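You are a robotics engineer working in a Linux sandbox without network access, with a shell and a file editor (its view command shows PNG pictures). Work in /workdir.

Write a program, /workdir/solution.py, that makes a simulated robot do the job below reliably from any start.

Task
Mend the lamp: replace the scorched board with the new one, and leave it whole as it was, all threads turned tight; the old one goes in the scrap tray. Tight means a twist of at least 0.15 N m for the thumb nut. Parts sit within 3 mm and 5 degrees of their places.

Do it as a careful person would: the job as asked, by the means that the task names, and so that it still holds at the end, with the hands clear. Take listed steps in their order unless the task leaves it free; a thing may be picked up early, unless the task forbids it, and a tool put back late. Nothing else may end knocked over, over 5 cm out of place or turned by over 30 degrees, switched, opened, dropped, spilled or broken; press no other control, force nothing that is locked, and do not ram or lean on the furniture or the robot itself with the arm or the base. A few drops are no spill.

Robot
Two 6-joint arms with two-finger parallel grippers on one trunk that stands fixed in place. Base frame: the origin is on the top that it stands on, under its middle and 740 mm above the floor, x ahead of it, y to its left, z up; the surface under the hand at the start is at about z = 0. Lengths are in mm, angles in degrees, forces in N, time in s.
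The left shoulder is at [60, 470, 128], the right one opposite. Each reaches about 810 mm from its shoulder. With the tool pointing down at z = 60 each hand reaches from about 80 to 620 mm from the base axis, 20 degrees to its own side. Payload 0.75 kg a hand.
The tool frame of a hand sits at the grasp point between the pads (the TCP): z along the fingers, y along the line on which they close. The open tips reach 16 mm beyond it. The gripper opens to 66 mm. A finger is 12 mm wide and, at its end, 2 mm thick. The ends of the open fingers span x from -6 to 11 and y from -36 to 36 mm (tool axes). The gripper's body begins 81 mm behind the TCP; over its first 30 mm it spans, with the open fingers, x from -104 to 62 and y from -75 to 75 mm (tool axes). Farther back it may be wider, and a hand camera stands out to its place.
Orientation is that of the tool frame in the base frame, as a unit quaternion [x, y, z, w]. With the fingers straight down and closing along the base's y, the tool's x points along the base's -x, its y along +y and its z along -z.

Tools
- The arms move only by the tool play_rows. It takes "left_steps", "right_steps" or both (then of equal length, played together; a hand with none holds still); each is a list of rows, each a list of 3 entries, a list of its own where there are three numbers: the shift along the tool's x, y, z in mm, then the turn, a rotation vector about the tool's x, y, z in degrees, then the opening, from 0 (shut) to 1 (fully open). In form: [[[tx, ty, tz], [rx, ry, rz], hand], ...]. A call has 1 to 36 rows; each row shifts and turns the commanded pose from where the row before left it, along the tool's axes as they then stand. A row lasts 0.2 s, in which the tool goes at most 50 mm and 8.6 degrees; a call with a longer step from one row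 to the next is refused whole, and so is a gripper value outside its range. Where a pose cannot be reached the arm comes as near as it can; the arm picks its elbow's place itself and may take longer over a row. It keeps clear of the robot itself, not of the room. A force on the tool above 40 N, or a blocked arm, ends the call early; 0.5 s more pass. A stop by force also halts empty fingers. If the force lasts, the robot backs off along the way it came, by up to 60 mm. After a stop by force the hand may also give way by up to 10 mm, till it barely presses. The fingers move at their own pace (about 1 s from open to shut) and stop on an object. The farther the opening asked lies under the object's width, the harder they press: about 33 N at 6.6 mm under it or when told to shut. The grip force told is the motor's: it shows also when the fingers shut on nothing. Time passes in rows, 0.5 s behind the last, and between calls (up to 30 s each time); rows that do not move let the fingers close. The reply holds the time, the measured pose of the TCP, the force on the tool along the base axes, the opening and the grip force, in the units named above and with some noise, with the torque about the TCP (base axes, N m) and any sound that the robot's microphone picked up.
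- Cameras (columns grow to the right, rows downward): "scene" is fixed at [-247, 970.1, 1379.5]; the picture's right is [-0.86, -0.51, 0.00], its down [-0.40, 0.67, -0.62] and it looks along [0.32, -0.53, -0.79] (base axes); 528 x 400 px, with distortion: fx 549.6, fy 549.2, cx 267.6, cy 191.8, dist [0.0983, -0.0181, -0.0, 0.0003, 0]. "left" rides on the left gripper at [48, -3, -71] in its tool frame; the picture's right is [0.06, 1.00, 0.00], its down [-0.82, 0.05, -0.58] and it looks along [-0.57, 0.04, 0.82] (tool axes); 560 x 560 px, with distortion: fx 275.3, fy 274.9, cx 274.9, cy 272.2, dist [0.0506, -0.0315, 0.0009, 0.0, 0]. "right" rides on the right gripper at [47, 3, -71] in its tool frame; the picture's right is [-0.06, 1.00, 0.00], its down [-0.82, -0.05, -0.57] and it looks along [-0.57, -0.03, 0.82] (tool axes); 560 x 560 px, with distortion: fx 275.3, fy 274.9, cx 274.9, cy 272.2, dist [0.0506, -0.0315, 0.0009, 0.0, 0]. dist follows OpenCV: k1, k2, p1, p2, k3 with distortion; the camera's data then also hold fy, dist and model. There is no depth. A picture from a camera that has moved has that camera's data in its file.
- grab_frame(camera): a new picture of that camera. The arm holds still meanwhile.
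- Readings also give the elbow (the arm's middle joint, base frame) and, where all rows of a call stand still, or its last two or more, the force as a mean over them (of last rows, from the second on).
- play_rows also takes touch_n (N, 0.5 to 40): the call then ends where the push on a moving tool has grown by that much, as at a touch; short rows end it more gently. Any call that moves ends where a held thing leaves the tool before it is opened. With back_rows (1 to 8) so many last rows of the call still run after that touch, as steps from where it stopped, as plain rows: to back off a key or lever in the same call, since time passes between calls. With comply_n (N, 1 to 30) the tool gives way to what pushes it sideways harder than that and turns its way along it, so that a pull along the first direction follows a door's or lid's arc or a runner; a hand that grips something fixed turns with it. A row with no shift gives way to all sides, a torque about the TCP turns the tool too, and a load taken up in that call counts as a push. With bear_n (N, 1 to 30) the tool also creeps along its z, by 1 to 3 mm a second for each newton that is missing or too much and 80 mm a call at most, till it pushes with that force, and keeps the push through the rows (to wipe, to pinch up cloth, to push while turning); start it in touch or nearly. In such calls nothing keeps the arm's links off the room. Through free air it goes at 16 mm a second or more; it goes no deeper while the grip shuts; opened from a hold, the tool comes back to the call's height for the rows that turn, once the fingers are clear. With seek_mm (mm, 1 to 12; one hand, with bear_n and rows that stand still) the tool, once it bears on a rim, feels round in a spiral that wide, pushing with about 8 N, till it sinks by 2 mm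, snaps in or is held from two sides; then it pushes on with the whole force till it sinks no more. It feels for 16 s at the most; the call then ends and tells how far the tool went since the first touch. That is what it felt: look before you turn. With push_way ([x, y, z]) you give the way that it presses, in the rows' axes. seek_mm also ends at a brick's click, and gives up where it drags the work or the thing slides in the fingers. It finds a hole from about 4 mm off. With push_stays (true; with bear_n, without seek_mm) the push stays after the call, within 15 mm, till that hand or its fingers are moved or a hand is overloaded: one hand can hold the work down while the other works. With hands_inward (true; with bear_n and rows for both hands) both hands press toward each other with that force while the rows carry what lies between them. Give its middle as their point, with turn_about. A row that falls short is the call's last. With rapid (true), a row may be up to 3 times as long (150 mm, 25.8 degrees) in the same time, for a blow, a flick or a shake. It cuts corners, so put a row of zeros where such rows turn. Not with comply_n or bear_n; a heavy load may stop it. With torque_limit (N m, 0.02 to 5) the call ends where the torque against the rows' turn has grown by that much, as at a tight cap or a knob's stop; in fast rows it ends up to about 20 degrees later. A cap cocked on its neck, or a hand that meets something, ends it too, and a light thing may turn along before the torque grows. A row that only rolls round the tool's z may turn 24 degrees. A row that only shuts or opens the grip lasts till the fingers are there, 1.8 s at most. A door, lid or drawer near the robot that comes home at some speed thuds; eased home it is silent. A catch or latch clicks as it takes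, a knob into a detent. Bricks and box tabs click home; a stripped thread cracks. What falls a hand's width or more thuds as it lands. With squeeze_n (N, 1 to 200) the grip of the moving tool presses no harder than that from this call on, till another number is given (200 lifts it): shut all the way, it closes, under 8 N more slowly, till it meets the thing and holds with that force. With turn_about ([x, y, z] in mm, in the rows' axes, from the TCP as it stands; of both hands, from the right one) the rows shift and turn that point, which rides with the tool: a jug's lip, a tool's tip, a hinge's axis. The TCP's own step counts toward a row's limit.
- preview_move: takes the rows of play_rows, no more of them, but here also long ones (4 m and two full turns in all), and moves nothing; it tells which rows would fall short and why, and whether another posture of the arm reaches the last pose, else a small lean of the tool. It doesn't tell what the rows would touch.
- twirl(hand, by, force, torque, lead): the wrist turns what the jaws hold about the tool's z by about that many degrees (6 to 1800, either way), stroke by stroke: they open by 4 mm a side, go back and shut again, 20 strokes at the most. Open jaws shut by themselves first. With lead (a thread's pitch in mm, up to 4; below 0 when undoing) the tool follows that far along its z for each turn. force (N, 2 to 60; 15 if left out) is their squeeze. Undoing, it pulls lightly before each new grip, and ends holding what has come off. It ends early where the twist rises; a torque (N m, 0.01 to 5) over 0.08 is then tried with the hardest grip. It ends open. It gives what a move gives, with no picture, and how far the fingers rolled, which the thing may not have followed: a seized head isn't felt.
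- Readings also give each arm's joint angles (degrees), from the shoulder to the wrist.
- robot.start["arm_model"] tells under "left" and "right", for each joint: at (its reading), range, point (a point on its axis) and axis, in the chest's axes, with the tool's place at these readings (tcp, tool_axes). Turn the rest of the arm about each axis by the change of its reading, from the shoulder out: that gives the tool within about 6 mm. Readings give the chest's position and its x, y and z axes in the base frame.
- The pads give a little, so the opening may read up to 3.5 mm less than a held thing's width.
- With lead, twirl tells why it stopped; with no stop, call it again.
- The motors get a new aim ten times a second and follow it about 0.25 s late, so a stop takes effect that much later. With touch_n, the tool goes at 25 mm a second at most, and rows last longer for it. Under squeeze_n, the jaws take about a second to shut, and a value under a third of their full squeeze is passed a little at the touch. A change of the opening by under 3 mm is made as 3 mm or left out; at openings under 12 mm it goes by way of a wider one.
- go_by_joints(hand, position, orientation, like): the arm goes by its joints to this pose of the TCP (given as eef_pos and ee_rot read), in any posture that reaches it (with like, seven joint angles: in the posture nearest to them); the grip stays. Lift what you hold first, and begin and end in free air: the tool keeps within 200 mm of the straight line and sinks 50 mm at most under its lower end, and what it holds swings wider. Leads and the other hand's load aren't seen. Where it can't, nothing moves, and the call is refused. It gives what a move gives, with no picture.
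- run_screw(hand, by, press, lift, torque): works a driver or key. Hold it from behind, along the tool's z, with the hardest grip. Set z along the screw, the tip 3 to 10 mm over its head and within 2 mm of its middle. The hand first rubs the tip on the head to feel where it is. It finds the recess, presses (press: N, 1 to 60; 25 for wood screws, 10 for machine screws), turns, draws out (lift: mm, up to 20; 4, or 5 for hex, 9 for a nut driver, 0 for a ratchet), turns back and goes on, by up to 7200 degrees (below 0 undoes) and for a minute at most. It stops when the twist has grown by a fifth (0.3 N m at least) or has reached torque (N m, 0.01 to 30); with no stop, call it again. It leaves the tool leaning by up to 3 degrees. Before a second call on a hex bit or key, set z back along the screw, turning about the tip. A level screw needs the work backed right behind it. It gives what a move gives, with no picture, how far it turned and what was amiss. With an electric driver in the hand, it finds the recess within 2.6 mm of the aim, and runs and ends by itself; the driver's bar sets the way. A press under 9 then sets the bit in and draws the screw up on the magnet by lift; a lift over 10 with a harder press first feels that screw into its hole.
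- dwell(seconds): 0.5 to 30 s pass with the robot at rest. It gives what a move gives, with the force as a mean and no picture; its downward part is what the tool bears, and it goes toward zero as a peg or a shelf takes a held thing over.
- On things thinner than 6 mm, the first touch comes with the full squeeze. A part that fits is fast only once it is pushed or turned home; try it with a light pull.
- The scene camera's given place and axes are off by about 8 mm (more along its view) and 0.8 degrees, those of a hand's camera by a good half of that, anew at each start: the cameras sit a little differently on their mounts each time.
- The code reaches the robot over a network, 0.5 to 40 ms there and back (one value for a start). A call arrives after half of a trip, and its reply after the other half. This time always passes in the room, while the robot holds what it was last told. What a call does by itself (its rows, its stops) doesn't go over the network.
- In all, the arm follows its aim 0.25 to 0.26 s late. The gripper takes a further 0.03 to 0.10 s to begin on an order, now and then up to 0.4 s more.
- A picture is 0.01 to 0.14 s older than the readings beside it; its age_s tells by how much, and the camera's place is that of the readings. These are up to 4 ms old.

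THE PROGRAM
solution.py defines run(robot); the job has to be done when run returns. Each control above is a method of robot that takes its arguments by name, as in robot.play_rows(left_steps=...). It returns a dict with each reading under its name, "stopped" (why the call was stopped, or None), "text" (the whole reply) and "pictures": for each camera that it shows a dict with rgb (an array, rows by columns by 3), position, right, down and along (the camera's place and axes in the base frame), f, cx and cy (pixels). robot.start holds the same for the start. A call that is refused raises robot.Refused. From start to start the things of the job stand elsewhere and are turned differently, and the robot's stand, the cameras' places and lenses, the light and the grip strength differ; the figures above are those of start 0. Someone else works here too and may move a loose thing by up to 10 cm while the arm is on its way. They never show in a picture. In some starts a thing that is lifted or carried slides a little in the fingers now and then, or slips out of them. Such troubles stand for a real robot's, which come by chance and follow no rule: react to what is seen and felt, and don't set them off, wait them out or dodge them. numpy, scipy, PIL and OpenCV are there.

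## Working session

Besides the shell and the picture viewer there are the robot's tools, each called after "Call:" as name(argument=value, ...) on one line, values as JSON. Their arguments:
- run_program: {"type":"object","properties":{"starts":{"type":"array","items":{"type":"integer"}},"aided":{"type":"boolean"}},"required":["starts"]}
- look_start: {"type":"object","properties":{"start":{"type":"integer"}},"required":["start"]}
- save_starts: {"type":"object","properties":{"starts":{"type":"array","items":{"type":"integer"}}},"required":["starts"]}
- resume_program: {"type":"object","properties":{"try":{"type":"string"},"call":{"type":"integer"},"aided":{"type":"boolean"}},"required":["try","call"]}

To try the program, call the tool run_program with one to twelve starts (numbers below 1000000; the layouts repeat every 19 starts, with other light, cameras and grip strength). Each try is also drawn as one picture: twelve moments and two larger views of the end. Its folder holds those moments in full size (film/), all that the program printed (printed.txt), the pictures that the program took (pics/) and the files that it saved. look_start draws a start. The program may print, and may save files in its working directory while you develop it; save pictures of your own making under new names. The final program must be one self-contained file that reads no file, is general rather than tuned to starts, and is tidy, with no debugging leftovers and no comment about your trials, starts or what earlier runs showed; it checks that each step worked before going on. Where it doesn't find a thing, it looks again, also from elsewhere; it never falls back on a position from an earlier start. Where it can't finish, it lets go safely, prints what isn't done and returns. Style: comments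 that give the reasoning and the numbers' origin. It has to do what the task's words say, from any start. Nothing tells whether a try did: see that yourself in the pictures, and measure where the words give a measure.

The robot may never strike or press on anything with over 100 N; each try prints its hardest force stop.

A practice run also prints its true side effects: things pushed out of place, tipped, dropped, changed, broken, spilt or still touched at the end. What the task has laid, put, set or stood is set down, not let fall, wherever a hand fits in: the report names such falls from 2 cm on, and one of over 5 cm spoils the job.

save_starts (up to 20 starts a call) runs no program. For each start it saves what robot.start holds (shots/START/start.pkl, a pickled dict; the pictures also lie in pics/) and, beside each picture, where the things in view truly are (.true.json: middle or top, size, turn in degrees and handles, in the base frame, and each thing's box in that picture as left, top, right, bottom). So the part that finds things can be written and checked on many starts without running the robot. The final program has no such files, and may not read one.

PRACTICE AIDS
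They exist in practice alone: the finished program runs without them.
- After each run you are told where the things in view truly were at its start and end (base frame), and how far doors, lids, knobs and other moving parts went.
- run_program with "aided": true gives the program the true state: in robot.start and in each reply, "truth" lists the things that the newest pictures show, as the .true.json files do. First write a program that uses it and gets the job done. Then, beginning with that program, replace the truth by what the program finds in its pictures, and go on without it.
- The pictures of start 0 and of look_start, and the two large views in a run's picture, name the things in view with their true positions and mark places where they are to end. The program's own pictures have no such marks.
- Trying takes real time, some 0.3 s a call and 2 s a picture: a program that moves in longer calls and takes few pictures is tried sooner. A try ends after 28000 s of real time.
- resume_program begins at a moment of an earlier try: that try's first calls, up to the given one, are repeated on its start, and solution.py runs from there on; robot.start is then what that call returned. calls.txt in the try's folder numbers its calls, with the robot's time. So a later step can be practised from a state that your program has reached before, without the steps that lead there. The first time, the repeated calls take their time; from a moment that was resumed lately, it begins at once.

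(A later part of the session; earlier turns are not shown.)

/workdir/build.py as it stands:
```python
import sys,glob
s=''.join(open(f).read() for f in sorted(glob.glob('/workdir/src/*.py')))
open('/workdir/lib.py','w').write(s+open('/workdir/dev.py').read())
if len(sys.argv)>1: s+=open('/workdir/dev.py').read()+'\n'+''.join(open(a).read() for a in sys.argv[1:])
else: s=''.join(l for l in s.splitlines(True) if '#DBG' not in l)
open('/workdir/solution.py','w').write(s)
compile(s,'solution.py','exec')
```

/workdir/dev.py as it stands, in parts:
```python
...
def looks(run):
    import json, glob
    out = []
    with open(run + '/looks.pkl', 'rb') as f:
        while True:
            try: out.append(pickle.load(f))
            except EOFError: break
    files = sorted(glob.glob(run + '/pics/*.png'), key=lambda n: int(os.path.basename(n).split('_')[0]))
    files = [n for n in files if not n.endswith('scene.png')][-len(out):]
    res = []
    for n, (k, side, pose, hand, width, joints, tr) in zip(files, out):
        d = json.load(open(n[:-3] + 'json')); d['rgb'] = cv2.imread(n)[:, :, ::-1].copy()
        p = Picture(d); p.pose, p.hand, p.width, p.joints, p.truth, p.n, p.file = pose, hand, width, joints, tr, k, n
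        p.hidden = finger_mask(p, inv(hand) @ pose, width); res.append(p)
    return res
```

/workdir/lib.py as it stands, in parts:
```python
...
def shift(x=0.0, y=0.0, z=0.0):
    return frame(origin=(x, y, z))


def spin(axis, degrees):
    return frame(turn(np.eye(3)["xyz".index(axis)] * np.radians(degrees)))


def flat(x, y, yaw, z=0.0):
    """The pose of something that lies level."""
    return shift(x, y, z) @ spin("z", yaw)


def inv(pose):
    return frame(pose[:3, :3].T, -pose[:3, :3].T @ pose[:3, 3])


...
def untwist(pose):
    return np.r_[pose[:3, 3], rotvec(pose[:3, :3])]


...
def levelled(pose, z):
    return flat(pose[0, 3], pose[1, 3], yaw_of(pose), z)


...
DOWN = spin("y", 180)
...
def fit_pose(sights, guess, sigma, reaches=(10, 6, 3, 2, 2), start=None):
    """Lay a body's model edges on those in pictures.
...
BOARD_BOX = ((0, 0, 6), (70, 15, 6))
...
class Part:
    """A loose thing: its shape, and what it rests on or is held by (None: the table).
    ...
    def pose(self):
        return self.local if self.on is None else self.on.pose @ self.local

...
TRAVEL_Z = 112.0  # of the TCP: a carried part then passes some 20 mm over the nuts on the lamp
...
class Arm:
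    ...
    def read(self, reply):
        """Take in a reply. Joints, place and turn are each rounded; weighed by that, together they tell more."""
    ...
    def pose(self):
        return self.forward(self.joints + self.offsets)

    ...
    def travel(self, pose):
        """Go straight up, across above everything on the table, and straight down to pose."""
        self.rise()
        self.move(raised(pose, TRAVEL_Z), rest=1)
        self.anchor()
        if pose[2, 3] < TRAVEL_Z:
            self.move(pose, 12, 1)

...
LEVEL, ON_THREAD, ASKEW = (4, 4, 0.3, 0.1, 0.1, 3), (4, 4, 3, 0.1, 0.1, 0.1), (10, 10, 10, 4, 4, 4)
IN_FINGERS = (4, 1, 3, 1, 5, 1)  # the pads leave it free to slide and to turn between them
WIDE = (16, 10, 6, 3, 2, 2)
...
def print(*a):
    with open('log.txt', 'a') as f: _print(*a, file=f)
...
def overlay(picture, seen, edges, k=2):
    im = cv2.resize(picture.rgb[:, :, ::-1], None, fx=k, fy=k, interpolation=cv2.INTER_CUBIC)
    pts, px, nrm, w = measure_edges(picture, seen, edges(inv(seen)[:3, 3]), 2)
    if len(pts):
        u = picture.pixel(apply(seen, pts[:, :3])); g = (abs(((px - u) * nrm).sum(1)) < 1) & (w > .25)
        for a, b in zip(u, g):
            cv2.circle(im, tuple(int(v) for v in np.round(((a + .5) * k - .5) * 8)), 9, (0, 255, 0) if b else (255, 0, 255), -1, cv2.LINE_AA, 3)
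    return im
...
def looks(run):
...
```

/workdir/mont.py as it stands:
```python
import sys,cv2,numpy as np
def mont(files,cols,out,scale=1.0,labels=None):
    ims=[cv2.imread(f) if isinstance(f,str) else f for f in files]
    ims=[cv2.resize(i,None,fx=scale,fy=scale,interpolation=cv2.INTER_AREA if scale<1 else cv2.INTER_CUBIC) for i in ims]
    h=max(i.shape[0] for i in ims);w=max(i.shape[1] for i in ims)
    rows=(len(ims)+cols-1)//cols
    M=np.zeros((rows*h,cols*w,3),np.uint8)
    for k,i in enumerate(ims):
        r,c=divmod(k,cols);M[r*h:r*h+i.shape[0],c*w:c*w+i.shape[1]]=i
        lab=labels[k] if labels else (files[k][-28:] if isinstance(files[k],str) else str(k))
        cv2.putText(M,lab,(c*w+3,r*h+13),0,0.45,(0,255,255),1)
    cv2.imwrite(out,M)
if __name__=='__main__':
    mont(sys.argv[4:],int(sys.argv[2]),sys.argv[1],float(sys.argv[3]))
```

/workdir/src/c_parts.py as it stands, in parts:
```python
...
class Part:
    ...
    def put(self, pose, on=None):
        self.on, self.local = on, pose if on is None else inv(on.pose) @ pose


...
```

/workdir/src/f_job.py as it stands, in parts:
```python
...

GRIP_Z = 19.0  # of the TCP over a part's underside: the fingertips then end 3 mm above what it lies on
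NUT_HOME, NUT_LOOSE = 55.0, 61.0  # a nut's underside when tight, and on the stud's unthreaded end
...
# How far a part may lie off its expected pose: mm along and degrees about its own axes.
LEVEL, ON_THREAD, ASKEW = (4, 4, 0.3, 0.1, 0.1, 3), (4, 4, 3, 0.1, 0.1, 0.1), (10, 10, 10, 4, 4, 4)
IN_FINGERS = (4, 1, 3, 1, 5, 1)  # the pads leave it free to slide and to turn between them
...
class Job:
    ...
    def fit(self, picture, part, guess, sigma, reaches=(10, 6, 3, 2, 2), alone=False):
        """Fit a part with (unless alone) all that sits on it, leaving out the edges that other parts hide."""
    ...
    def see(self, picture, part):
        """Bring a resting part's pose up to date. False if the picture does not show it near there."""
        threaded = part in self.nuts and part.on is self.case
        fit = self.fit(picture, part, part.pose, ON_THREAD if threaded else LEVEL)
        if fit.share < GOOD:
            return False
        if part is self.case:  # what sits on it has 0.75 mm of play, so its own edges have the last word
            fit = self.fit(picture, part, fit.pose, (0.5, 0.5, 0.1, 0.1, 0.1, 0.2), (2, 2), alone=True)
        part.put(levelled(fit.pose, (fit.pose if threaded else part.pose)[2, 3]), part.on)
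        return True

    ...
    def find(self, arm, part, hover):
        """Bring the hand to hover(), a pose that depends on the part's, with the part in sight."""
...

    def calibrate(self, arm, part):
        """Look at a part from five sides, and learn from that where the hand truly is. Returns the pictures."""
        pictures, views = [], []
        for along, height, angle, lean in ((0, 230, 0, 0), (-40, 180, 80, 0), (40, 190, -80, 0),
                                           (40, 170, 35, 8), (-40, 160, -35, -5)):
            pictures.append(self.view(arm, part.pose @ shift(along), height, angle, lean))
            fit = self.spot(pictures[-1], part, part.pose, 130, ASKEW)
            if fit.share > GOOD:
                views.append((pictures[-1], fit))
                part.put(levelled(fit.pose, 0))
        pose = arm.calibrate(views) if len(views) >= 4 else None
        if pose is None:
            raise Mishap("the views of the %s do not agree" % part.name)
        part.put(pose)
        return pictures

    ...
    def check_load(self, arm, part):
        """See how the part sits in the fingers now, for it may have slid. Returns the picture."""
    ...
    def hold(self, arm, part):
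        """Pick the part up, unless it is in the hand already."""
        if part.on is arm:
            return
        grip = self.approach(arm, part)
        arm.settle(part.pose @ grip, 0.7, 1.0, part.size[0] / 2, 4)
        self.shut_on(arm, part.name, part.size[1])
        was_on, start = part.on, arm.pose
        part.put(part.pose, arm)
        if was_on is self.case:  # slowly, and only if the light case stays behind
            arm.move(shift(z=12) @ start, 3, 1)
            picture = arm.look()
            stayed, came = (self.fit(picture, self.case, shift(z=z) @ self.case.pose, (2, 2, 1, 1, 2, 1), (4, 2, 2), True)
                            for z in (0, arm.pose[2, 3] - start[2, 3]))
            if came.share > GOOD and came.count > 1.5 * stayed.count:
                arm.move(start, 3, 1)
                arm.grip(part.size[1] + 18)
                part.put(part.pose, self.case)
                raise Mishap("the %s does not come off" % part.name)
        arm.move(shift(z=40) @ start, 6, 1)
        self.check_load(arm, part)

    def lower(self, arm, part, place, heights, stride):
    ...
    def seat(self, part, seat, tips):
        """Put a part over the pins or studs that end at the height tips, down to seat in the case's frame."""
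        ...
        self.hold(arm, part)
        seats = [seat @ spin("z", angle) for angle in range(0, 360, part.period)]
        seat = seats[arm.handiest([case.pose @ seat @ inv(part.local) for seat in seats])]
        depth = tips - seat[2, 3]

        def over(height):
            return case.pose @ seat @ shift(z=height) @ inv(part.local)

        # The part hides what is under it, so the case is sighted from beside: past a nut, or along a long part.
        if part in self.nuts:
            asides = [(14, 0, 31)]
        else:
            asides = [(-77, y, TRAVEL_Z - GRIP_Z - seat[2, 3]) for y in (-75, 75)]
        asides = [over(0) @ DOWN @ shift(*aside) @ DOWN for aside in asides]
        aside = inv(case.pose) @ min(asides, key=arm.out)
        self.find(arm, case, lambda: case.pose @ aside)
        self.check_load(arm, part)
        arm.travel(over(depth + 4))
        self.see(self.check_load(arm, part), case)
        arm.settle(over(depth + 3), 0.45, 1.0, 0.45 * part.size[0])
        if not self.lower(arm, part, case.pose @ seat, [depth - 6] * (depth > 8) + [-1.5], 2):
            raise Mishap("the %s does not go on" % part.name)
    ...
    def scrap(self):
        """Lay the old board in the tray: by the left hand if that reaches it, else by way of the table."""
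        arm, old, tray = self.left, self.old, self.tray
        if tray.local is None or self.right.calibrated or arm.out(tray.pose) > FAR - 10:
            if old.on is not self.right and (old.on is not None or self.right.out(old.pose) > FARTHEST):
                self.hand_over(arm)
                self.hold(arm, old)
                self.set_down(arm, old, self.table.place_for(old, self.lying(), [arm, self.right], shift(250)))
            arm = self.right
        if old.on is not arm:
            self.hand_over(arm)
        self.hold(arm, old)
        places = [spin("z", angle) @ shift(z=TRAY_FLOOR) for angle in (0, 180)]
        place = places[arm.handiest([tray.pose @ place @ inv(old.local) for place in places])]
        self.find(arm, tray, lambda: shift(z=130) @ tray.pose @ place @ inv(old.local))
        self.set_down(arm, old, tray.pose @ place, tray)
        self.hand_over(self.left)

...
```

View /workdir/v/a.png

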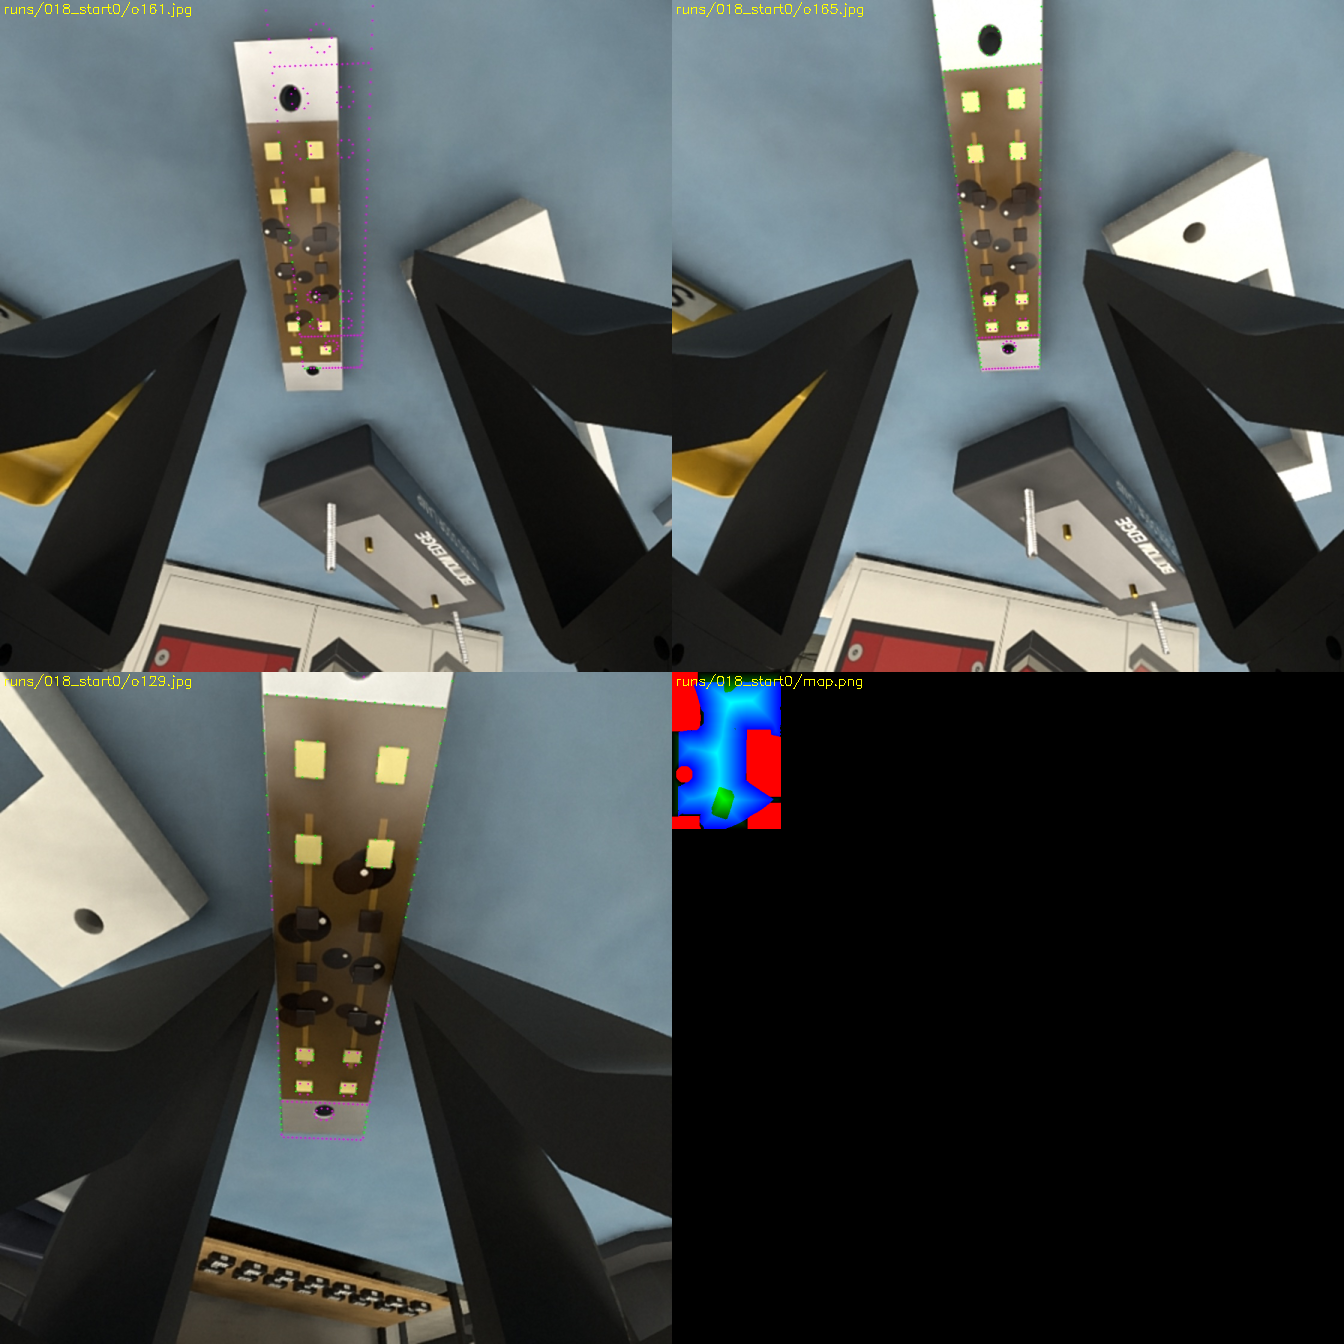

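```bash
cd /workdir && python3 build.py && cat > t10.py <<'E'
from lib import *
import pickle
P=looks('runs/018_start0')
for p in P:
    if 300<p.n<340:
        print(p.n,p.file,[ (t['name'],t['centre'],t['yaw']) for t in p.truth if 'centre' in t and ('scorch' in t['name'] or 'tray' in t['name'])])
b=Part('b',[BOARD_BOX],board_edges,180)
for p in P:
    if p.n in (329,332,336,339,343):
        g=flat(196.5,-63.6,-151.8)
        f=fit_pose([(p,p.pose,board_edges)],g,(10,10,10,3,3,3),(24,)+WIDE)
        print(p.n,f.share,untwist(f.pose)[:3],untwist(inv(g)@f.pose)*D)
ims=[]
for p in P:
    if p.n in (316,318,320,322,324,314):
        for g in [flat(298,-208,-113)]:
            f=fit_pose([(p,p.pose,tray_edges)],g,ASKEW,(24,)+WIDE)
            print(p.n,f.share,untwist(inv(g)@f.pose)*D)
            if p.n>314: cv2.imwrite('v/t%d.jpg'%p.n,overlay(p,inv(p.pose)@f.pose,tray_edges))
E
python3 t10.py; python3 mont.py v/a.png 2 0.6 v/t316.jpg v/t318.jpg v/t320.jpg v/t322.jpg
```

```text
302 runs/018_start0/pics/341_right.png [('scorched board', [183.0, -57.0, 6.0], -151.0), ('scrap tray', [315.0, -210.0, 14.0], -109.0)]
304 runs/018_start0/pics/343_right.png [('scorched board', [183.0, -57.0, 6.0], -151.0), ('scrap tray', [315.0, -210.0, 14.0], -109.0)]
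306 runs/018_start0/pics/346_right.png [('scorched board', [183.0, -57.0, 6.0], -151.0), ('scrap tray', [315.0, -210.0, 14.0], -109.0)]
308 runs/018_start0/pics/348_right.png [('scorched board', [183.0, -57.0, 6.0], -151.0), ('scrap tray', [315.0, -210.0, 14.0], -109.0)]
310 runs/018_start0/pics/350_right.png [('scorched board', [183.0, -57.0, 6.0], -151.0), ('scrap tray', [315.0, -210.0, 14.0], -109.0)]
312 runs/018_start0/pics/352_right.png [('scorched board', [183.0, -57.0, 6.0], -151.0), ('scrap tray', [315.0, -210.0, 14.0], -109.0)]
314 runs/018_start0/pics/354_right.png [('scorched board', [183.0, -57.0, 6.0], -151.0), ('scrap tray', [315.0, -210.0, 14.0], -109.0)]
316 runs/018_start0/pics/356_right.png [('scorched board', [183.0, -57.0, 6.0], -151.0), ('scrap tray', [315.0, -210.0, 14.0], -109.0)]
318 runs/018_start0/pics/358_right.png [('scorched board', [183.0, -57.0, 6.0], -151.0), ('scrap tray', [315.0, -210.0, 14.0], -109.0)]
320 runs/018_start0/pics/361_right.png [('scorched board', [183.0, -57.0, 6.0], -151.0), ('scrap tray', [315.0, -210.0, 14.0], -109.0)]
322 runs/018_start0/pics/363_right.png [('scorched board', [183.0, -57.0, 6.0], -151.0), ('scrap tray', [315.0, -210.0, 14.0], -109.0)]
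324 runs/018_start0/pics/365_right.png [('scorched board', [183.0, -57.0, 6.0], -151.0), ('scrap tray', [315.0, -210.0, 14.0], -109.0)]
329 runs/018_start0/pics/370_right.png [('scorched board', [183.0, -57.0, 6.0], -151.0), ('scrap tray', [315.0, -210.0, 14.0], -109.0)]
332 runs/018_start0/pics/373_right.png [('scorched board', [183.0, -57.0, 6.0], -151.0), ('scrap tray', [315.0, -210.0, 14.0], -109.0)]
336 runs/018_start0/pics/377_right.png [('scorched board', [183.0, -57.0, 6.0], -151.0), ('scrap tray', [315.0, -210.0, 14.0], -109.0)]
339 runs/018_start0/pics/381_right.png [('scorched board', [183.0, -57.0, 6.0], -151.0), ('scrap tray', [315.0, -210.0, 14.0], -109.0)]
329 0.8962563739259449 [196.42 -63.3    1.61] [-0.07 -0.31  1.61 -1.02  0.64  0.17]
332 0.991596638655462 [196.01 -63.97   2.32] [ 0.61  0.09  2.32 -1.2  -0.55  0.04]
336 0.9689922480620156 [196.14 -63.27   2.34] [ 0.16 -0.47  2.34 -1.   -0.23  0.14]
339 0.991596638655462 [196.51 -64.04   1.69] [ 0.2   0.39  1.69 -1.36 -0.24  0.04]
343 0.9612403100775195 [196.04 -63.44   2.4 ] [ 0.32 -0.36  2.4  -0.82 -0.25  0.  ]
314 0.0 [0. 0. 0. 0. 0. 0.]
316 0.9830508474576272 [ 0.51 -2.22 -1.46 -4.17  0.61  0.66]
318 0.9803921568627451 [-1.96 -0.9   0.45 -4.49  0.82  0.13]
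320 0.9523809523809523 [ 1.89  0.81 -1.85 -4.55  0.28  0.04]
322 0.967741935483871 [-3.    5.71 -0.62 -4.47  1.1  -0.28]
324 0.9795918367346939 [ 1.1   0.85 -0.25 -4.29  0.4  -0.11]
```

View /workdir/v/a.png

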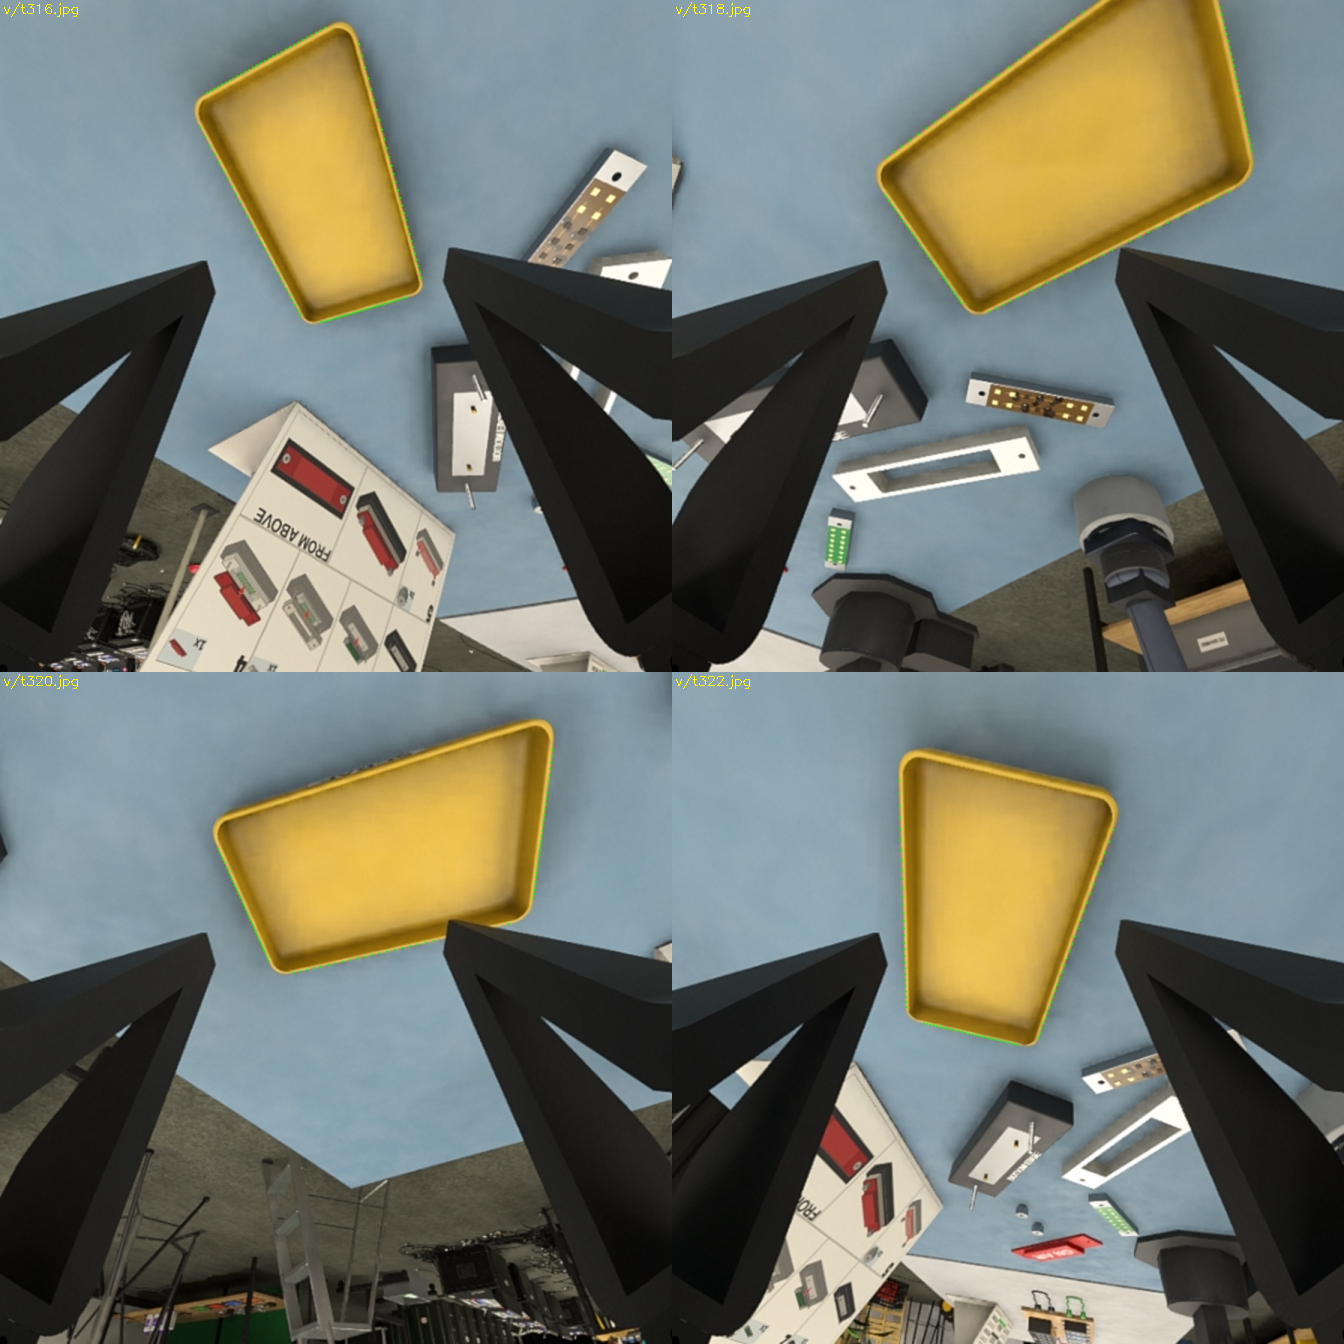

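```bash
cd /workdir && cat > t11.py <<'E'
from lib import *
import sys
P=looks(sys.argv[1])
M={'scorched board':(board_edges,12),'new board':(board_edges,12),'reflector':(reflector_edges,18),'lens':(lens_edges,15),'scrap tray':(tray_edges,28)}
print({t['name'] for p in P for t in p.truth if 'centre' in t})
for p in P:
    if p.n<32 or p.n>345: continue
    for t in p.truth:
        for k,(e,h) in M.items():
            if 'centre' in t and k in t['name'] and t['tilt']<1:
                z=t['centre'][2]-h/2
                zz=min((0,32,50),key=lambda a:abs(a-z))
                if abs(zz-z)>1.1: continue
                best=None
                for dx,dy in ((0,0),(5,0),(13,-6)):
                    g=flat(t['centre'][0]+dx,t['centre'][1]+dy,t['yaw'],zz)
                    f=fit_pose([(p,p.pose,e)],g,(10,10,10,3,3,3),(24,)+WIDE)
                    if best is None or f.count*f.share>best.count*best.share: best=f
                f=best
                if f.share>0.85 and f.count>100:
                    C=np.linalg.inv(f.firmness+np.eye(6)*1e-6); s=np.sqrt(np.diag(C))*D
                    print(p.n,p.side[0],k[:5],p.joints.round(0),'z %.1f(%.1f)'%(f.pose[2,3]-zz,s[2]),'tilt',np.degrees(f.pose[2,:2]).round(1),s[3:5].round(1))
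E
python3 t11.py runs/018_start0 | awk 'NR%2==1' | head -70
```

```text
{'scrap tray', 'lamp reflector', 'leaflet', 'scorched board', 'thumb nut', 'lamp case', 'lamp lens', 'new board'}Traceback (most recent call last):
  File "/workdir/t11.py", line 22, in <module>
    print(p.n,p.side[0],k[:5],p.joints.round(0),'z %.1f(%.1f)'%(f.pose[2,3]-zz,s[2]),'tilt',np.degrees(f.pose[2,:2]).round(1),s[3:5].round(1))
              ^^^^^^
AttributeError: 'Picture' object has no attribute 'side'. Did you mean: 'size'?
```

```bash
cd /workdir && sed -i 's/p.n, p.file = pose, hand, width, joints, tr, k, n/p.n, p.file, p.side = pose, hand, width, joints, tr, k, n, side/' dev.py && python3 build.py && python3 t11.py runs/018_start0 | awk 'NR%2==1' | head -70
```

```text
{'scorched board', 'lamp case', 'new board', 'leaflet', 'scrap tray', 'lamp reflector', 'lamp lens', 'thumb nut'}
45 l new b [  38.   22.   89.   -1.   69. -159.] z 2.5(1.7) tilt [-1.   0.1] [0.7 0.6]
58 l new b [  38.   22.   89.   -1.   69. -160.] z 2.3(1.7) tilt [-0.8  0.2] [0.7 0.6]
70 l new b [  38.   22.   89.   -1.   69. -160.] z 2.4(1.7) tilt [-0.9  0.3] [0.7 0.6]
84 l new b [  38.   22.   90.   -1.   69. -160.] z 1.5(1.8) tilt [-0.5  0.3] [0.7 0.6]
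96 l new b [  38.   21.   89.   -1.   70. -160.] z 1.5(1.9) tilt [-0.6  0.4] [0.7 0.6]
132 l lens [62. 34. 60. -1. 87. -1.] z 0.5(0.4) tilt [-0.1 -1. ] [0.9 0.4]
218 l lens [ 51.  24.  77.  -1.  79. -71.] z -0.1(0.2) tilt [-0.2  0.2] [0.6 0.1]
237 l lens [-15.  -1. 135.  -0.  46.  27.] z -0.1(0.1) tilt [0.3 0.1] [0.4 0.1]
246 l refle [ 51.  25.  79.  -1.  76. -71.] z -0.0(0.2) tilt [-0.1  0.2] [0.6 0.2]
248 l refle [ 51.  28.  84.  -1.  68. -71.] z 0.2(0.1) tilt [0.  0.2] [0.3 0.1]
255 l scorc [ 51.  27.  84.  -1.  70. -71.] z 0.2(0.1) tilt [-0.  0.] [0.6 0.1]
266 l refle [ 70.  20. 104.  -1.  56. -53.] z -0.1(0.1) tilt [0.2 0.2] [0.3 0.1]
276 l scorc [ 51.  25.  79.  -1.  76. -71.] z 0.9(0.3) tilt [-0.7  0. ] [0.9 0.3]
295 l scorc [ 77.  43.  56.  -0.  82. -75.] z 0.8(0.2) tilt [-0.2  1. ] [1.1 0.3]
308 r refle [ 85. -27.  98.  -0. 109.  -0.] z -9.2(3.2) tilt [ 2.6 -2.8] [1.3 0.5]
318 r scrap [ 47.   5.  93.   0.  80. -83.] z 0.5(0.2) tilt [-0.8 -4.4] [0.4 0.5]
329 r scorc [74. 19. 95.  4. 67. 46.] z 1.6(0.2) tilt [-0.6 -1. ] [1.  0.2]
332 r refle [74. -3. 86.  4. 93.  2.] z 4.1(1.8) tilt [ 0.  -0.4] [1.2 0.4]
336 r scorc [71. 19. 95.  4. 67. 45.] z 2.3(0.3) tilt [ 0.2 -1. ] [1.  0.3]
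339 r refle [72. -2. 86.  4. 92.  2.] z 3.2(1.9) tilt [-0.1 -0.2] [1.2 0.5]
343 r scorc [71. 19. 95.  4. 67. 45.] z 2.4(0.3) tilt [ 0.2 -0.8] [1.  0.3]
```

```bash
cd /workdir && python3 - <<'E'
import re
s=open('src/f_job.py').read()
s=s.replace("LEVEL, ON_THREAD, ASKEW = (4, 4, 0.3, 0.1, 0.1, 3),","LEVEL, ON_THREAD, ASKEW = (4, 4, 1.5, 0.15, 0.15, 3),")
s=s.replace("part.put(levelled(fit.pose, (fit.pose if threaded else part.pose)[2, 3]), part.on)","part.put(levelled(fit.pose, fit.pose[2, 3]), part.on)")
s=s.replace("GRIP_Z = 19.0  # of the TCP over a part's underside: the fingertips then end 3 mm above","GRIP_Z = 18.0  # of the TCP over a part's underside: the fingertips then end 2 mm above")
open('src/f_job.py','w').write(s)
E
echo "FIRST,LAST,FROM=5,99,'018_start0'" > o.py; python3 build.py full.py o.py
cat > lg.py <<'E'
# compact log view: lg.py run [from_step]  (fits shown only when poor or moved)
import sys,re
L=open('runs/%s/log.txt'%sys.argv[1]).read().split('\n'); a=int(sys.argv[2]) if len(sys.argv)>2 else 0; b=int(sys.argv[3]) if len(sys.argv)>3 else 99
step=0; rg=[]
for l in L:
    if l.startswith('STEP'): step=int(l.split()[1])
    if not a<=step<=b or l.startswith('CHECK'): continue
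    if l.startswith('    fit'):
        m=re.match(r'    fit (\d+) (c\d+) (.*?) +([\d.]+) (\d+) \[(.*)\]',l); v=[abs(float(x)) for x in m[6].split()]
        if 'alone' in l and float(m[4])<0.6: continue
        if float(m[4])>=0.72 and max(v[:3])<2.5 and max(v[3:])<2: continue
        l='  f%s %s %s %s %s [%s]'%(m[1],m[2],m[3],m[4],m[5],' '.join('%.1f'%float(x) for x in m[6].split()))
    if l.startswith('regrip'): rg.append('/'.join(l.split()[1:3])); continue
    if rg: print('regrips',' '.join(rg)); rg=[]
    if l.startswith('    spot') and step==0 and len(sys.argv)<=2: continue
    print(re.sub(' +',' ',l)[:330])
E
```

```text
(no output)
```

Call:
resume_program(try="018_start0", call=269, aided=true)

```text
start 0: the program ran to its end; ended at 798 s after 299 calls; force stops 0; side effects: wj leds old was dropped, not set down; picture: runs/019_start0/film.png
truly, at the start (base frame, mm): lamp case middle [359.0, 108.0, 33.0], turned -120.0 degrees; new board middle [205.0, 326.0, 6.0], turned 113.0 degrees; lamp reflector middle [359.0, 108.0, 41.0], turned -120.0 degrees; lamp lens middle [359.0, 108.0, 57.0], turned -120.0 degrees; thumb nut middle [411.0, 197.0, 63.0], turned -120.0 degrees; thumb nut middle [306.0, 19.0, 63.0], turned -120.0 degrees; scrap tray top [315.0, -210.0, 4.0], turned -109.0 degrees; scrap tray middle [315.0, -210.0, 14.0], turned -109.0 degrees; leaflet middle [613.0, 164.0, 133.0], turned -91.0 degrees
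truly, at the end (base frame, mm): lamp case middle [357.0, 108.0, 33.0], turned -120.0 degrees; new board middle [205.0, 326.0, 6.0], turned 113.0 degrees; lamp reflector middle [202.0, 92.0, 9.0], turned -121.0 degrees; lamp lens middle [321.0, 542.0, 8.0], turned 45.0 degrees; thumb nut middle [341.0, 422.0, 8.0], turned -14.0 degrees; scorched board middle [302.0, -216.0, 23.0], turned -146.0 degrees; scrap tray top [315.0, -210.0, 4.0], turned -109.0 degrees; scrap tray middle [315.0, -210.0, 14.0], turned -109.0 degrees
```

```bash
cd /workdir && python3 lg.py 019_start0 | head -70
```

```text
STEP 5 lay the scorched board in the scrap tray call 269 t 0
 f6 c290 scorched board 0.41 82 [0.5 0.1 -1.5 -0.2 -2.2 0.2]
 f7 c290 scorched board 0.93 187 [-0.1 -0.0 -3.8 -0.0 0.8 -0.1]
lower scorched board 6 [6.31 6.04] [-0.5 -0.32 -0.18 -0.18 0.06 0.03]
lower scorched board -1.5 [0.85 0.88] [-0.88 0.76 -0.86 0.11 0.05 0.11]
 spot 13 c316 scrap tray 0.96 52 [ 287.18 -198.59 2.02] -111.3 3.3 0.25s
 spot 16 c316 scrap tray 0.0 28 [ 278.12 -229.69 -0.77] -109.8 0.1 0.23s
 spot 19 c316 scrap tray 0.97 88 [ 293.6 -201.78 0.84] -111.1 3.7 0.23s
 spot 22 c316 scrap tray 0.0 20 [ 324.19 -187.45 -0.33] -111.5 0.5 0.25s
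 spot 25 c318 scrap tray 0.98 118 [ 295.81 -207.5 -1.55] -112.4 4.3 0.16s
 spot 28 c320 scrap tray 0.98 105 [ 298.07 -206. 0.42] -112.9 4.5 0.15s
 spot 31 c322 scrap tray 0.95 80 [ 298.06 -210.3 -1.91] -112.9 4.5 0.13s
 spot 34 c324 scrap tray 0.97 88 [ 304.42 -207.64 -0.42] -113.3 4.7 0.14s
 spot 37 c326 scrap tray 0.98 97 [ 298.66 -209.08 -0.18] -113.1 4.2 0.16s
cal right 5 [-0. 0.11 0.03 -4.33 -1.44 -1.62 0.03 -0.02 -0.05 -0.16 0.12 -0.08 -0.72 29.15 2.53] 10.8
 f38 c331 scorched board 0.08 28 [0.9 0.8 -0.6 -0.0 -0.0 -1.3]
 spot 41 c334 scorched board 0.99 250 [197.82 -64.36 1.03] -152.0 0.0 0.20s
 f45 c347 scrap tray 0.0 38 [-0.0 -0.2 -0.0 0.0 0.0 0.0]
 spot 48 c353 scrap tray 0.0 56 [ 325.6 -220.28 0.28] -110.6 0.0 0.16s
 spot 51 c365 scrap tray 0.91 40 [ 325.55 -219.9 -0.14] -110.6 0.0 0.27s
 spot 54 c365 scrap tray 0.88 36 [ 326.58 -219.99 0.07] -110.8 0.0 0.27s
 spot 57 c365 scrap tray 0.0 43 [ 320.62 -231.67 -0.37] -110.5 0.0 0.26s
 f58 c368 scrap tray 0.0 38 [-0.0 -0.1 -0.1 -0.0 0.0 0.1]
 spot 61 c374 scrap tray 0.0 55 [ 325.49 -220.06 0.19] -110.6 0.0 0.16s
 spot 64 c386 scrap tray 0.91 40 [ 325.05 -220.18 -0.03] -110.7 0.0 0.28s
 spot 67 c386 scrap tray 0.86 35 [ 325.89 -220.36 0.21] -110.8 0.0 0.31s
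 spot 70 c386 scrap tray 0.0 42 [ 321.78 -227.92 -0.29] -110.5 0.0 0.27s
 f71 c389 scrap tray 0.0 38 [-0.0 0.4 -0.1 -0.0 0.0 0.2]
 spot 74 c395 scrap tray 0.0 56 [ 325.14 -219.93 0.01] -110.6 0.0 0.18s
 spot 77 c407 scrap tray 0.91 40 [ 325.49 -219.87 -0.09] -110.7 0.0 0.25s
 spot 80 c407 scrap tray 0.89 37 [ 325.55 -220.44 0.13] -110.8 0.0 0.25s
 spot 83 c407 scrap tray 0.0 42 [ 321.48 -229.68 -0.34] -110.6 0.0 0.27s
 f84 c410 scrap tray 0.0 38 [-0.0 0.4 -0.0 -0.0 0.0 0.1]
 spot 87 c416 scrap tray 0.0 56 [ 325.53 -219.75 0.1 ] -110.6 0.0 0.18s
 spot 90 c428 scrap tray 0.91 40 [ 325.54 -220.2 -0.07] -110.7 0.0 0.30s
 spot 93 c428 scrap tray 0.83 34 [ 326.17 -220.49 0.25] -110.8 0.0 0.28s
 spot 96 c428 scrap tray 0.0 42 [ 320.01 -233.66 -0.26] -110.6 0.0 0.26s
Could not lay the scorched board in the scrap tray: the scrap tray is not where it should be.
STEP 5 lay the scorched board in the scrap tray call 431 t 598
 f97 c434 scrap tray 0.0 38 [-0.0 -0.1 -0.2 -0.0 0.0 0.2]
 [call 439 play_rows t=612] {} heard: thud / stopped in row 16 (right hand): the held thing left the tool; the commanded pose is now the measured one
 [call 439] heard: thud
Could not lay the scorched board in the scrap tray: stopped in row 16 (right hand): the held thing left the tool; the commanded pose is now the measured one.
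STEP 5 lay the scorched board in the scrap tray call 443 t 616
 f98 c449 scorched board 0.0 0 [0.0 0.0 0.0 0.0 0.0 0.0]
 spot 101 c452 scorched board 0.45 42 [ 350.92 -131.38 -0.88] 159.2 0.0 0.21s
 spot 104 c454 scorched board 0.11 4 [ 350.49 -147.29 -0.08] -179.8 0.0 0.22s
 spot 107 c456 scorched board 0.33 18 [ 305.32 -309.14 0.02] 159.7 0.0 0.22s
 spot 110 c468 scorched board 0.14 24 [177.37 57.81 -0.11] -121.8 0.0 0.64s
 spot 113 c468 scorched board 0.22 63 [539.97 7.32 -0.08] -92.7 0.0 0.65s
 spot 116 c468 scorched board 0.01 4 [-117.81 -339.73 0.05] -179.8 0.0 0.65s
 spot 119 c468 scorched board 0.04 50 [ 311.78 -548.87 -0.07] 178.6 0.0 0.65s
 spot 122 c468 scorched board 0.0 41 [ 207.09 -550.74 -0.01] 178.7 0.0 0.60s
 spot 125 c468 scorched board 0.03 49 [ 507.03 -554.82 -0.12] 178.7 0.0 0.66s
Could not lay the scorched board in the scrap tray: the scorched board is not to be seen.
STEP 5 lay the scorched board in the scrap tray call 472 t 657
 f126 c478 scorched board 0.0 0 [0.0 0.0 -0.0 -0.0 0.0 0.0]
 spot 129 c481 scorched board 0.4 41 [ 350.61 -131.32 -0.82] 159.2 0.0 0.21s
 spot 132 c483 scorched board 0.11 4 [ 351.09 -146.43 -0.02] 179.8 0.0 0.19s
 spot 135 c485 scorched board 0.08 4 [ 315.03 -292.46 -0.08] 179.0 0.0 0.19s
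 spot 138 c497 scorched board 0.1 26 [180.15 62.81 -0.1 ] -121.4 0.0 0.65s
 spot 141 c497 scorched board 0.25 67 [539.81 7.18 -0.03] -92.7 0.0 0.64s
 spot 147 c497 scorched board 0.05 51 [ 311.78 -548.98 -0.13] 178.6 0.0 0.66s
 spot 150 c497 scorched board 0.01 44 [ 208.68 -550.41 -0.05] 178.7 0.0 0.66s
 spot 153 c497 scorched board 0.03 49 [ 515.12 -555.16 -0.15] 178.6 0.0 0.61s
Could not lay the scorched board in the scrap tray: the scorched board is not to be seen.
STEP 5 lay the scorched board in the scrap tray call 501 t 699
 f154 c507 scorched board 0.05 2 [-1.7 1.0 -0.0 -0.0 -0.0 0.4]
 spot 157 c510 scorched board 0.76 57 [ 351.91 -131.76 -0.94] 159.2 0.0 0.19s
 f158 c514 scorched board 0.0 0 [0.0 0.0 0.0 -0.0 -0.0 -0.0]
```

View /workdir/runs/019_start0/film.png

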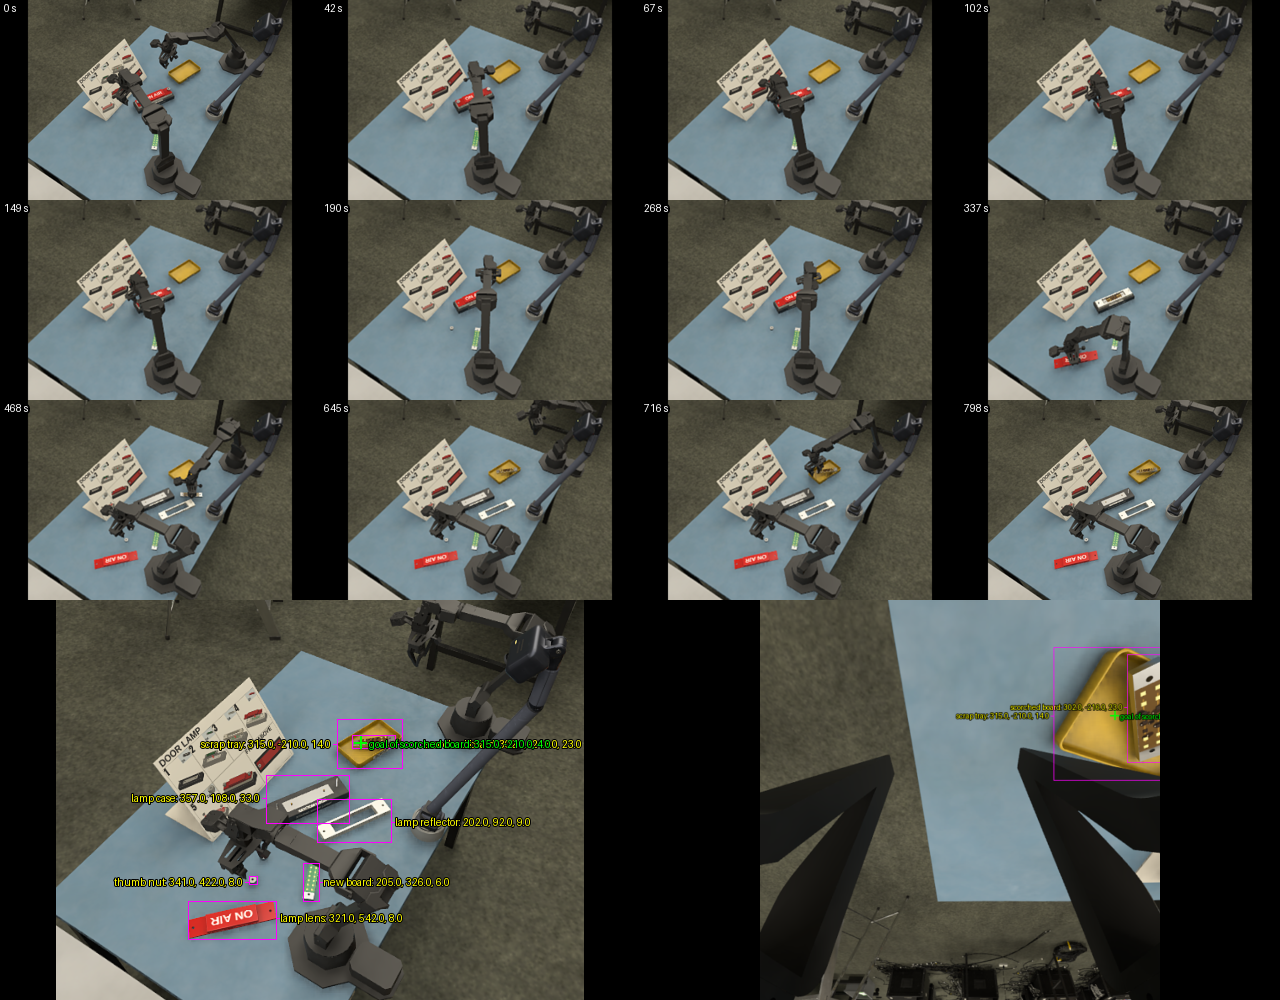

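```bash
cd /workdir && python3 build.py && cat > t12.py <<'E'
from lib import *
P=looks('runs/019_start0')
T={int(l.split()[0].rstrip(':.')):l for l in open('runs/019_start0/calls.txt') if l.split() and l.split()[0].rstrip(':.').isdigit()}
g=DOWN@shift(z=-18); last=None; fs=[]
for p in P:
    if 340<p.n<445:
        best=None
        for a in (0,180):
          for dz in (0,4,8):
            G=p.hand@g@spin('z',a)@shift(z=-dz)
            f=fit_pose([(p,p.pose,board_edges)],G,IN_FINGERS,WIDE)
            if best is None or f.count>best.count: best=f
        print(p.n,p.width,round(best.share,2),(untwist(inv(g)@inv(p.hand)@best.pose)*D)[:3], np.degrees((inv(p.hand)@best.pose)[2,:2]).round(1), p.hand[2,3].round(), T[p.n][:40].strip())
        if p.n in (347,353,434): fs.append(p.file)
print(fs)
E
python3 t12.py | awk 'NR<8 || NR%3==0 || NR>42'; grep -n "" runs/019_start0/calls.txt | sed -n '436,442p' | cut -c1-200
```

```text
343 29.0 0.86 [-0.17  0.03 -0.01] [-0.  -0.4] 60.0 343 471.4 s grab_frame
347 29.0 0.96 [-0.19  0.1   0.05] [ 0.1 -0.6] 153.0 347 476.8 s grab_frame
349 29.0 0.78 [-0.16  0.03 -0.01] [-0.  -0.4] 269.0 349 478.8 s grab_frame
351 29.0 0.95 [-0.18  0.    0.07] [ 0.1 -0.2] 269.0 351 482.1 s grab_frame
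353 29.0 0.9 [-0.17 -0.02  0.07] [ 0.  -0.2] 269.0 353 487.3 s grab_frame
355 29.0 0.83 [-0.17  0.03  0.2 ] [ 0.1 -0.3] 339.0 355 490.6 s grab_frame
357 29.0 0.92 [-0.18 -0.    0.19] [ 0.2 -0.3] 339.0 357 492.8 s grab_frame
361 29.0 0.85 [-0.17  0.04  0.08] [-0.   0.4] 320.0 361 497.5 s grab_frame
368 29.0 0.95 [-0.19  0.08  0.09] [ 0.2 -0.5] 152.0 368 507.5 s grab_frame
374 29.0 0.89 [-0.17 -0.01  0.08] [ 0.1 -0.2] 269.0 374 518.0 s grab_frame
380 29.0 0.95 [-0.18 -0.02  0.06] [-0.1  0.3] 319.0 380 525.8 s grab_frame
386 29.0 0.96 [-0.22 -0.02 -3.45] [ 0.8 -0. ] 338.0 386 532.8 s grab_frame
393 29.0 0.96 [-0.24 -0.01 -3.48] [ 0.8 -0.1] 269.0 393 543.5 s grab_frame
399 29.0 0.93 [-0.25  0.01 -3.3 ] [ 1.  -0.2] 339.0 399 554.3 s grab_frame
405 29.0 0.87 [-0.25 -0.05 -3.47] [ 0.9 -0. ] 320.0 405 561.3 s grab_frame
412 29.0 0.87 [-0.23  0.04 -3.51] [ 0.8 -0.2] 268.0 412 570.9 s grab_frame
418 29.0 0.9 [-0.24  0.01 -3.34] [ 0.9 -0.1] 340.0 418 582.8 s grab_frame
424 29.0 0.88 [-0.23  0.04 -3.5 ] [ 0.8 -0.2] 320.0 424 589.7 s grab_frame
434 29.0 0.91 [-0.33  0.04 -5.39] [ 1.5 -0.3] 151.0 434 602.1 s grab_frame
436 29.0 0.85 [-0.29  0.02 -5.56] [ 1.1 -0.1] 269.0 436 604.1 s grab_frame
438 29.0 0.96 [-0.31 -0.05 -5.55] [1.3 0. ] 268.0 438 607.4 s grab_frame
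['runs/019_start0/pics/390_right.png', 'runs/019_start0/pics/396_right.png', 'runs/019_start0/pics/481_right.png']
436:436 604.1 s grab_frame
437:437 607.4 s play_rows
438:438 607.4 s grab_frame
439:439 611.6 s play_rows
440:440 613.1 s play_rows
441:441 613.8 s go_by_joints
442:442 614.8 s play_rows
```

```bash
cd /workdir && python3 - <<'E'
s=open('src/f_job.py').read()
old=s[s.index("        # The part hides what is under it, so the case is sighted"):s.index("        self.check_load(arm, part)\n        arm.travel(over(depth + 4))")]
new='''        if part in self.nuts:
            self.sight_past(arm, case, over(0), 14, 0, 31)
        else:
            self.sight_past(arm, case, over(0), -77, 75, TRAVEL_Z - GRIP_Z - seat[2, 3])
'''
s=s.replace(old,new)
s=s.replace('''    def calibrate(self, arm, part):''','''    def sight_past(self, arm, part, pose, ahead, aside, above):
        """A load hides what is under it, so the part that it goes to is sighted from beside the hand's pose there."""
        hover = min((pose @ DOWN @ shift(ahead, y, above) @ DOWN for y in (-aside, aside)), key=arm.out)
        hover = inv(part.pose) @ hover
        self.find(arm, part, lambda: part.pose @ hover)

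    def calibrate(self, arm, part):''')
s=s.replace("        self.find(arm, tray, lambda: shift(z=130) @ tray.pose @ place @ inv(old.local))\n","        self.sight_past(arm, tray, tray.pose @ place @ inv(old.local), -70, 60, 110)\n")
open('src/f_job.py','w').write(s)
E
python3 build.py full.py o.py
```

```text
(no output)
```

Call:
resume_program(try="018_start0", call=269, aided=true)

```text
start 0: the program crashed; ended at 524 s after 120 calls; force stops 0; side effects: wj leds is still touched; picture: runs/020_start0/film.png
truly, at the start (base frame, mm): lamp case middle [359.0, 108.0, 33.0], turned -120.0 degrees; new board middle [205.0, 326.0, 6.0], turned 113.0 degrees; lamp reflector middle [359.0, 108.0, 41.0], turned -120.0 degrees; lamp lens middle [359.0, 108.0, 57.0], turned -120.0 degrees; thumb nut middle [411.0, 197.0, 63.0], turned -120.0 degrees; thumb nut middle [306.0, 19.0, 63.0], turned -120.0 degrees; scrap tray top [315.0, -210.0, 4.0], turned -109.0 degrees; scrap tray middle [315.0, -210.0, 14.0], turned -109.0 degrees; leaflet middle [613.0, 164.0, 133.0], turned -91.0 degrees
truly, at the end (base frame, mm): lamp case middle [357.0, 108.0, 33.0], turned -120.0 degrees; new board middle [357.0, 108.0, 51.0], turned 59.0 degrees; lamp reflector middle [202.0, 92.0, 9.0], turned -121.0 degrees; lamp lens middle [321.0, 542.0, 8.0], turned 45.0 degrees; thumb nut middle [361.0, 343.0, 8.0], turned -59.0 degrees; thumb nut middle [341.0, 422.0, 8.0], turned -14.0 degrees; scorched board middle [316.0, -210.0, 10.0], turned -109.0 degrees; scrap tray top [315.0, -210.0, 4.0], turned -109.0 degrees; leaflet middle [613.0, 164.0, 133.0], turned -91.0 degrees; scrap tray middle [315.0, -210.0, 14.0], turned -109.0 degrees
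Traceback (most recent call last):
  File "solution.py", line 1419, in run
    try: _run(robot)
         ~~~~^^^^^^^
  File "solution.py", line 1293, in run
    step()
    ~~~~^^
  File "solution.py", line 1405, in g
    step()
    ~~~~^^
  File "solution.py", line 1257, in <lambda>
    ("fit the new board", lambda: self.seat(self.new, self.seats[self.new], PIN_TOP)),
                                  ~~~~~~~~~^^^^^^^^^^^^^^^^^^^^^^^^^^^^^^^^^^^^^^^^^
  File "solution.py", line 1093, in seat
    if not self.lower(arm, part, case.pose @ seat, [depth - 6] * (depth > 8) + [-1.5], 2):
                                                   ~~~~~~~~~~~~^~~~~~~~~~~~~
TypeError: can't multiply sequence by non-int of type 'numpy.bool'
```

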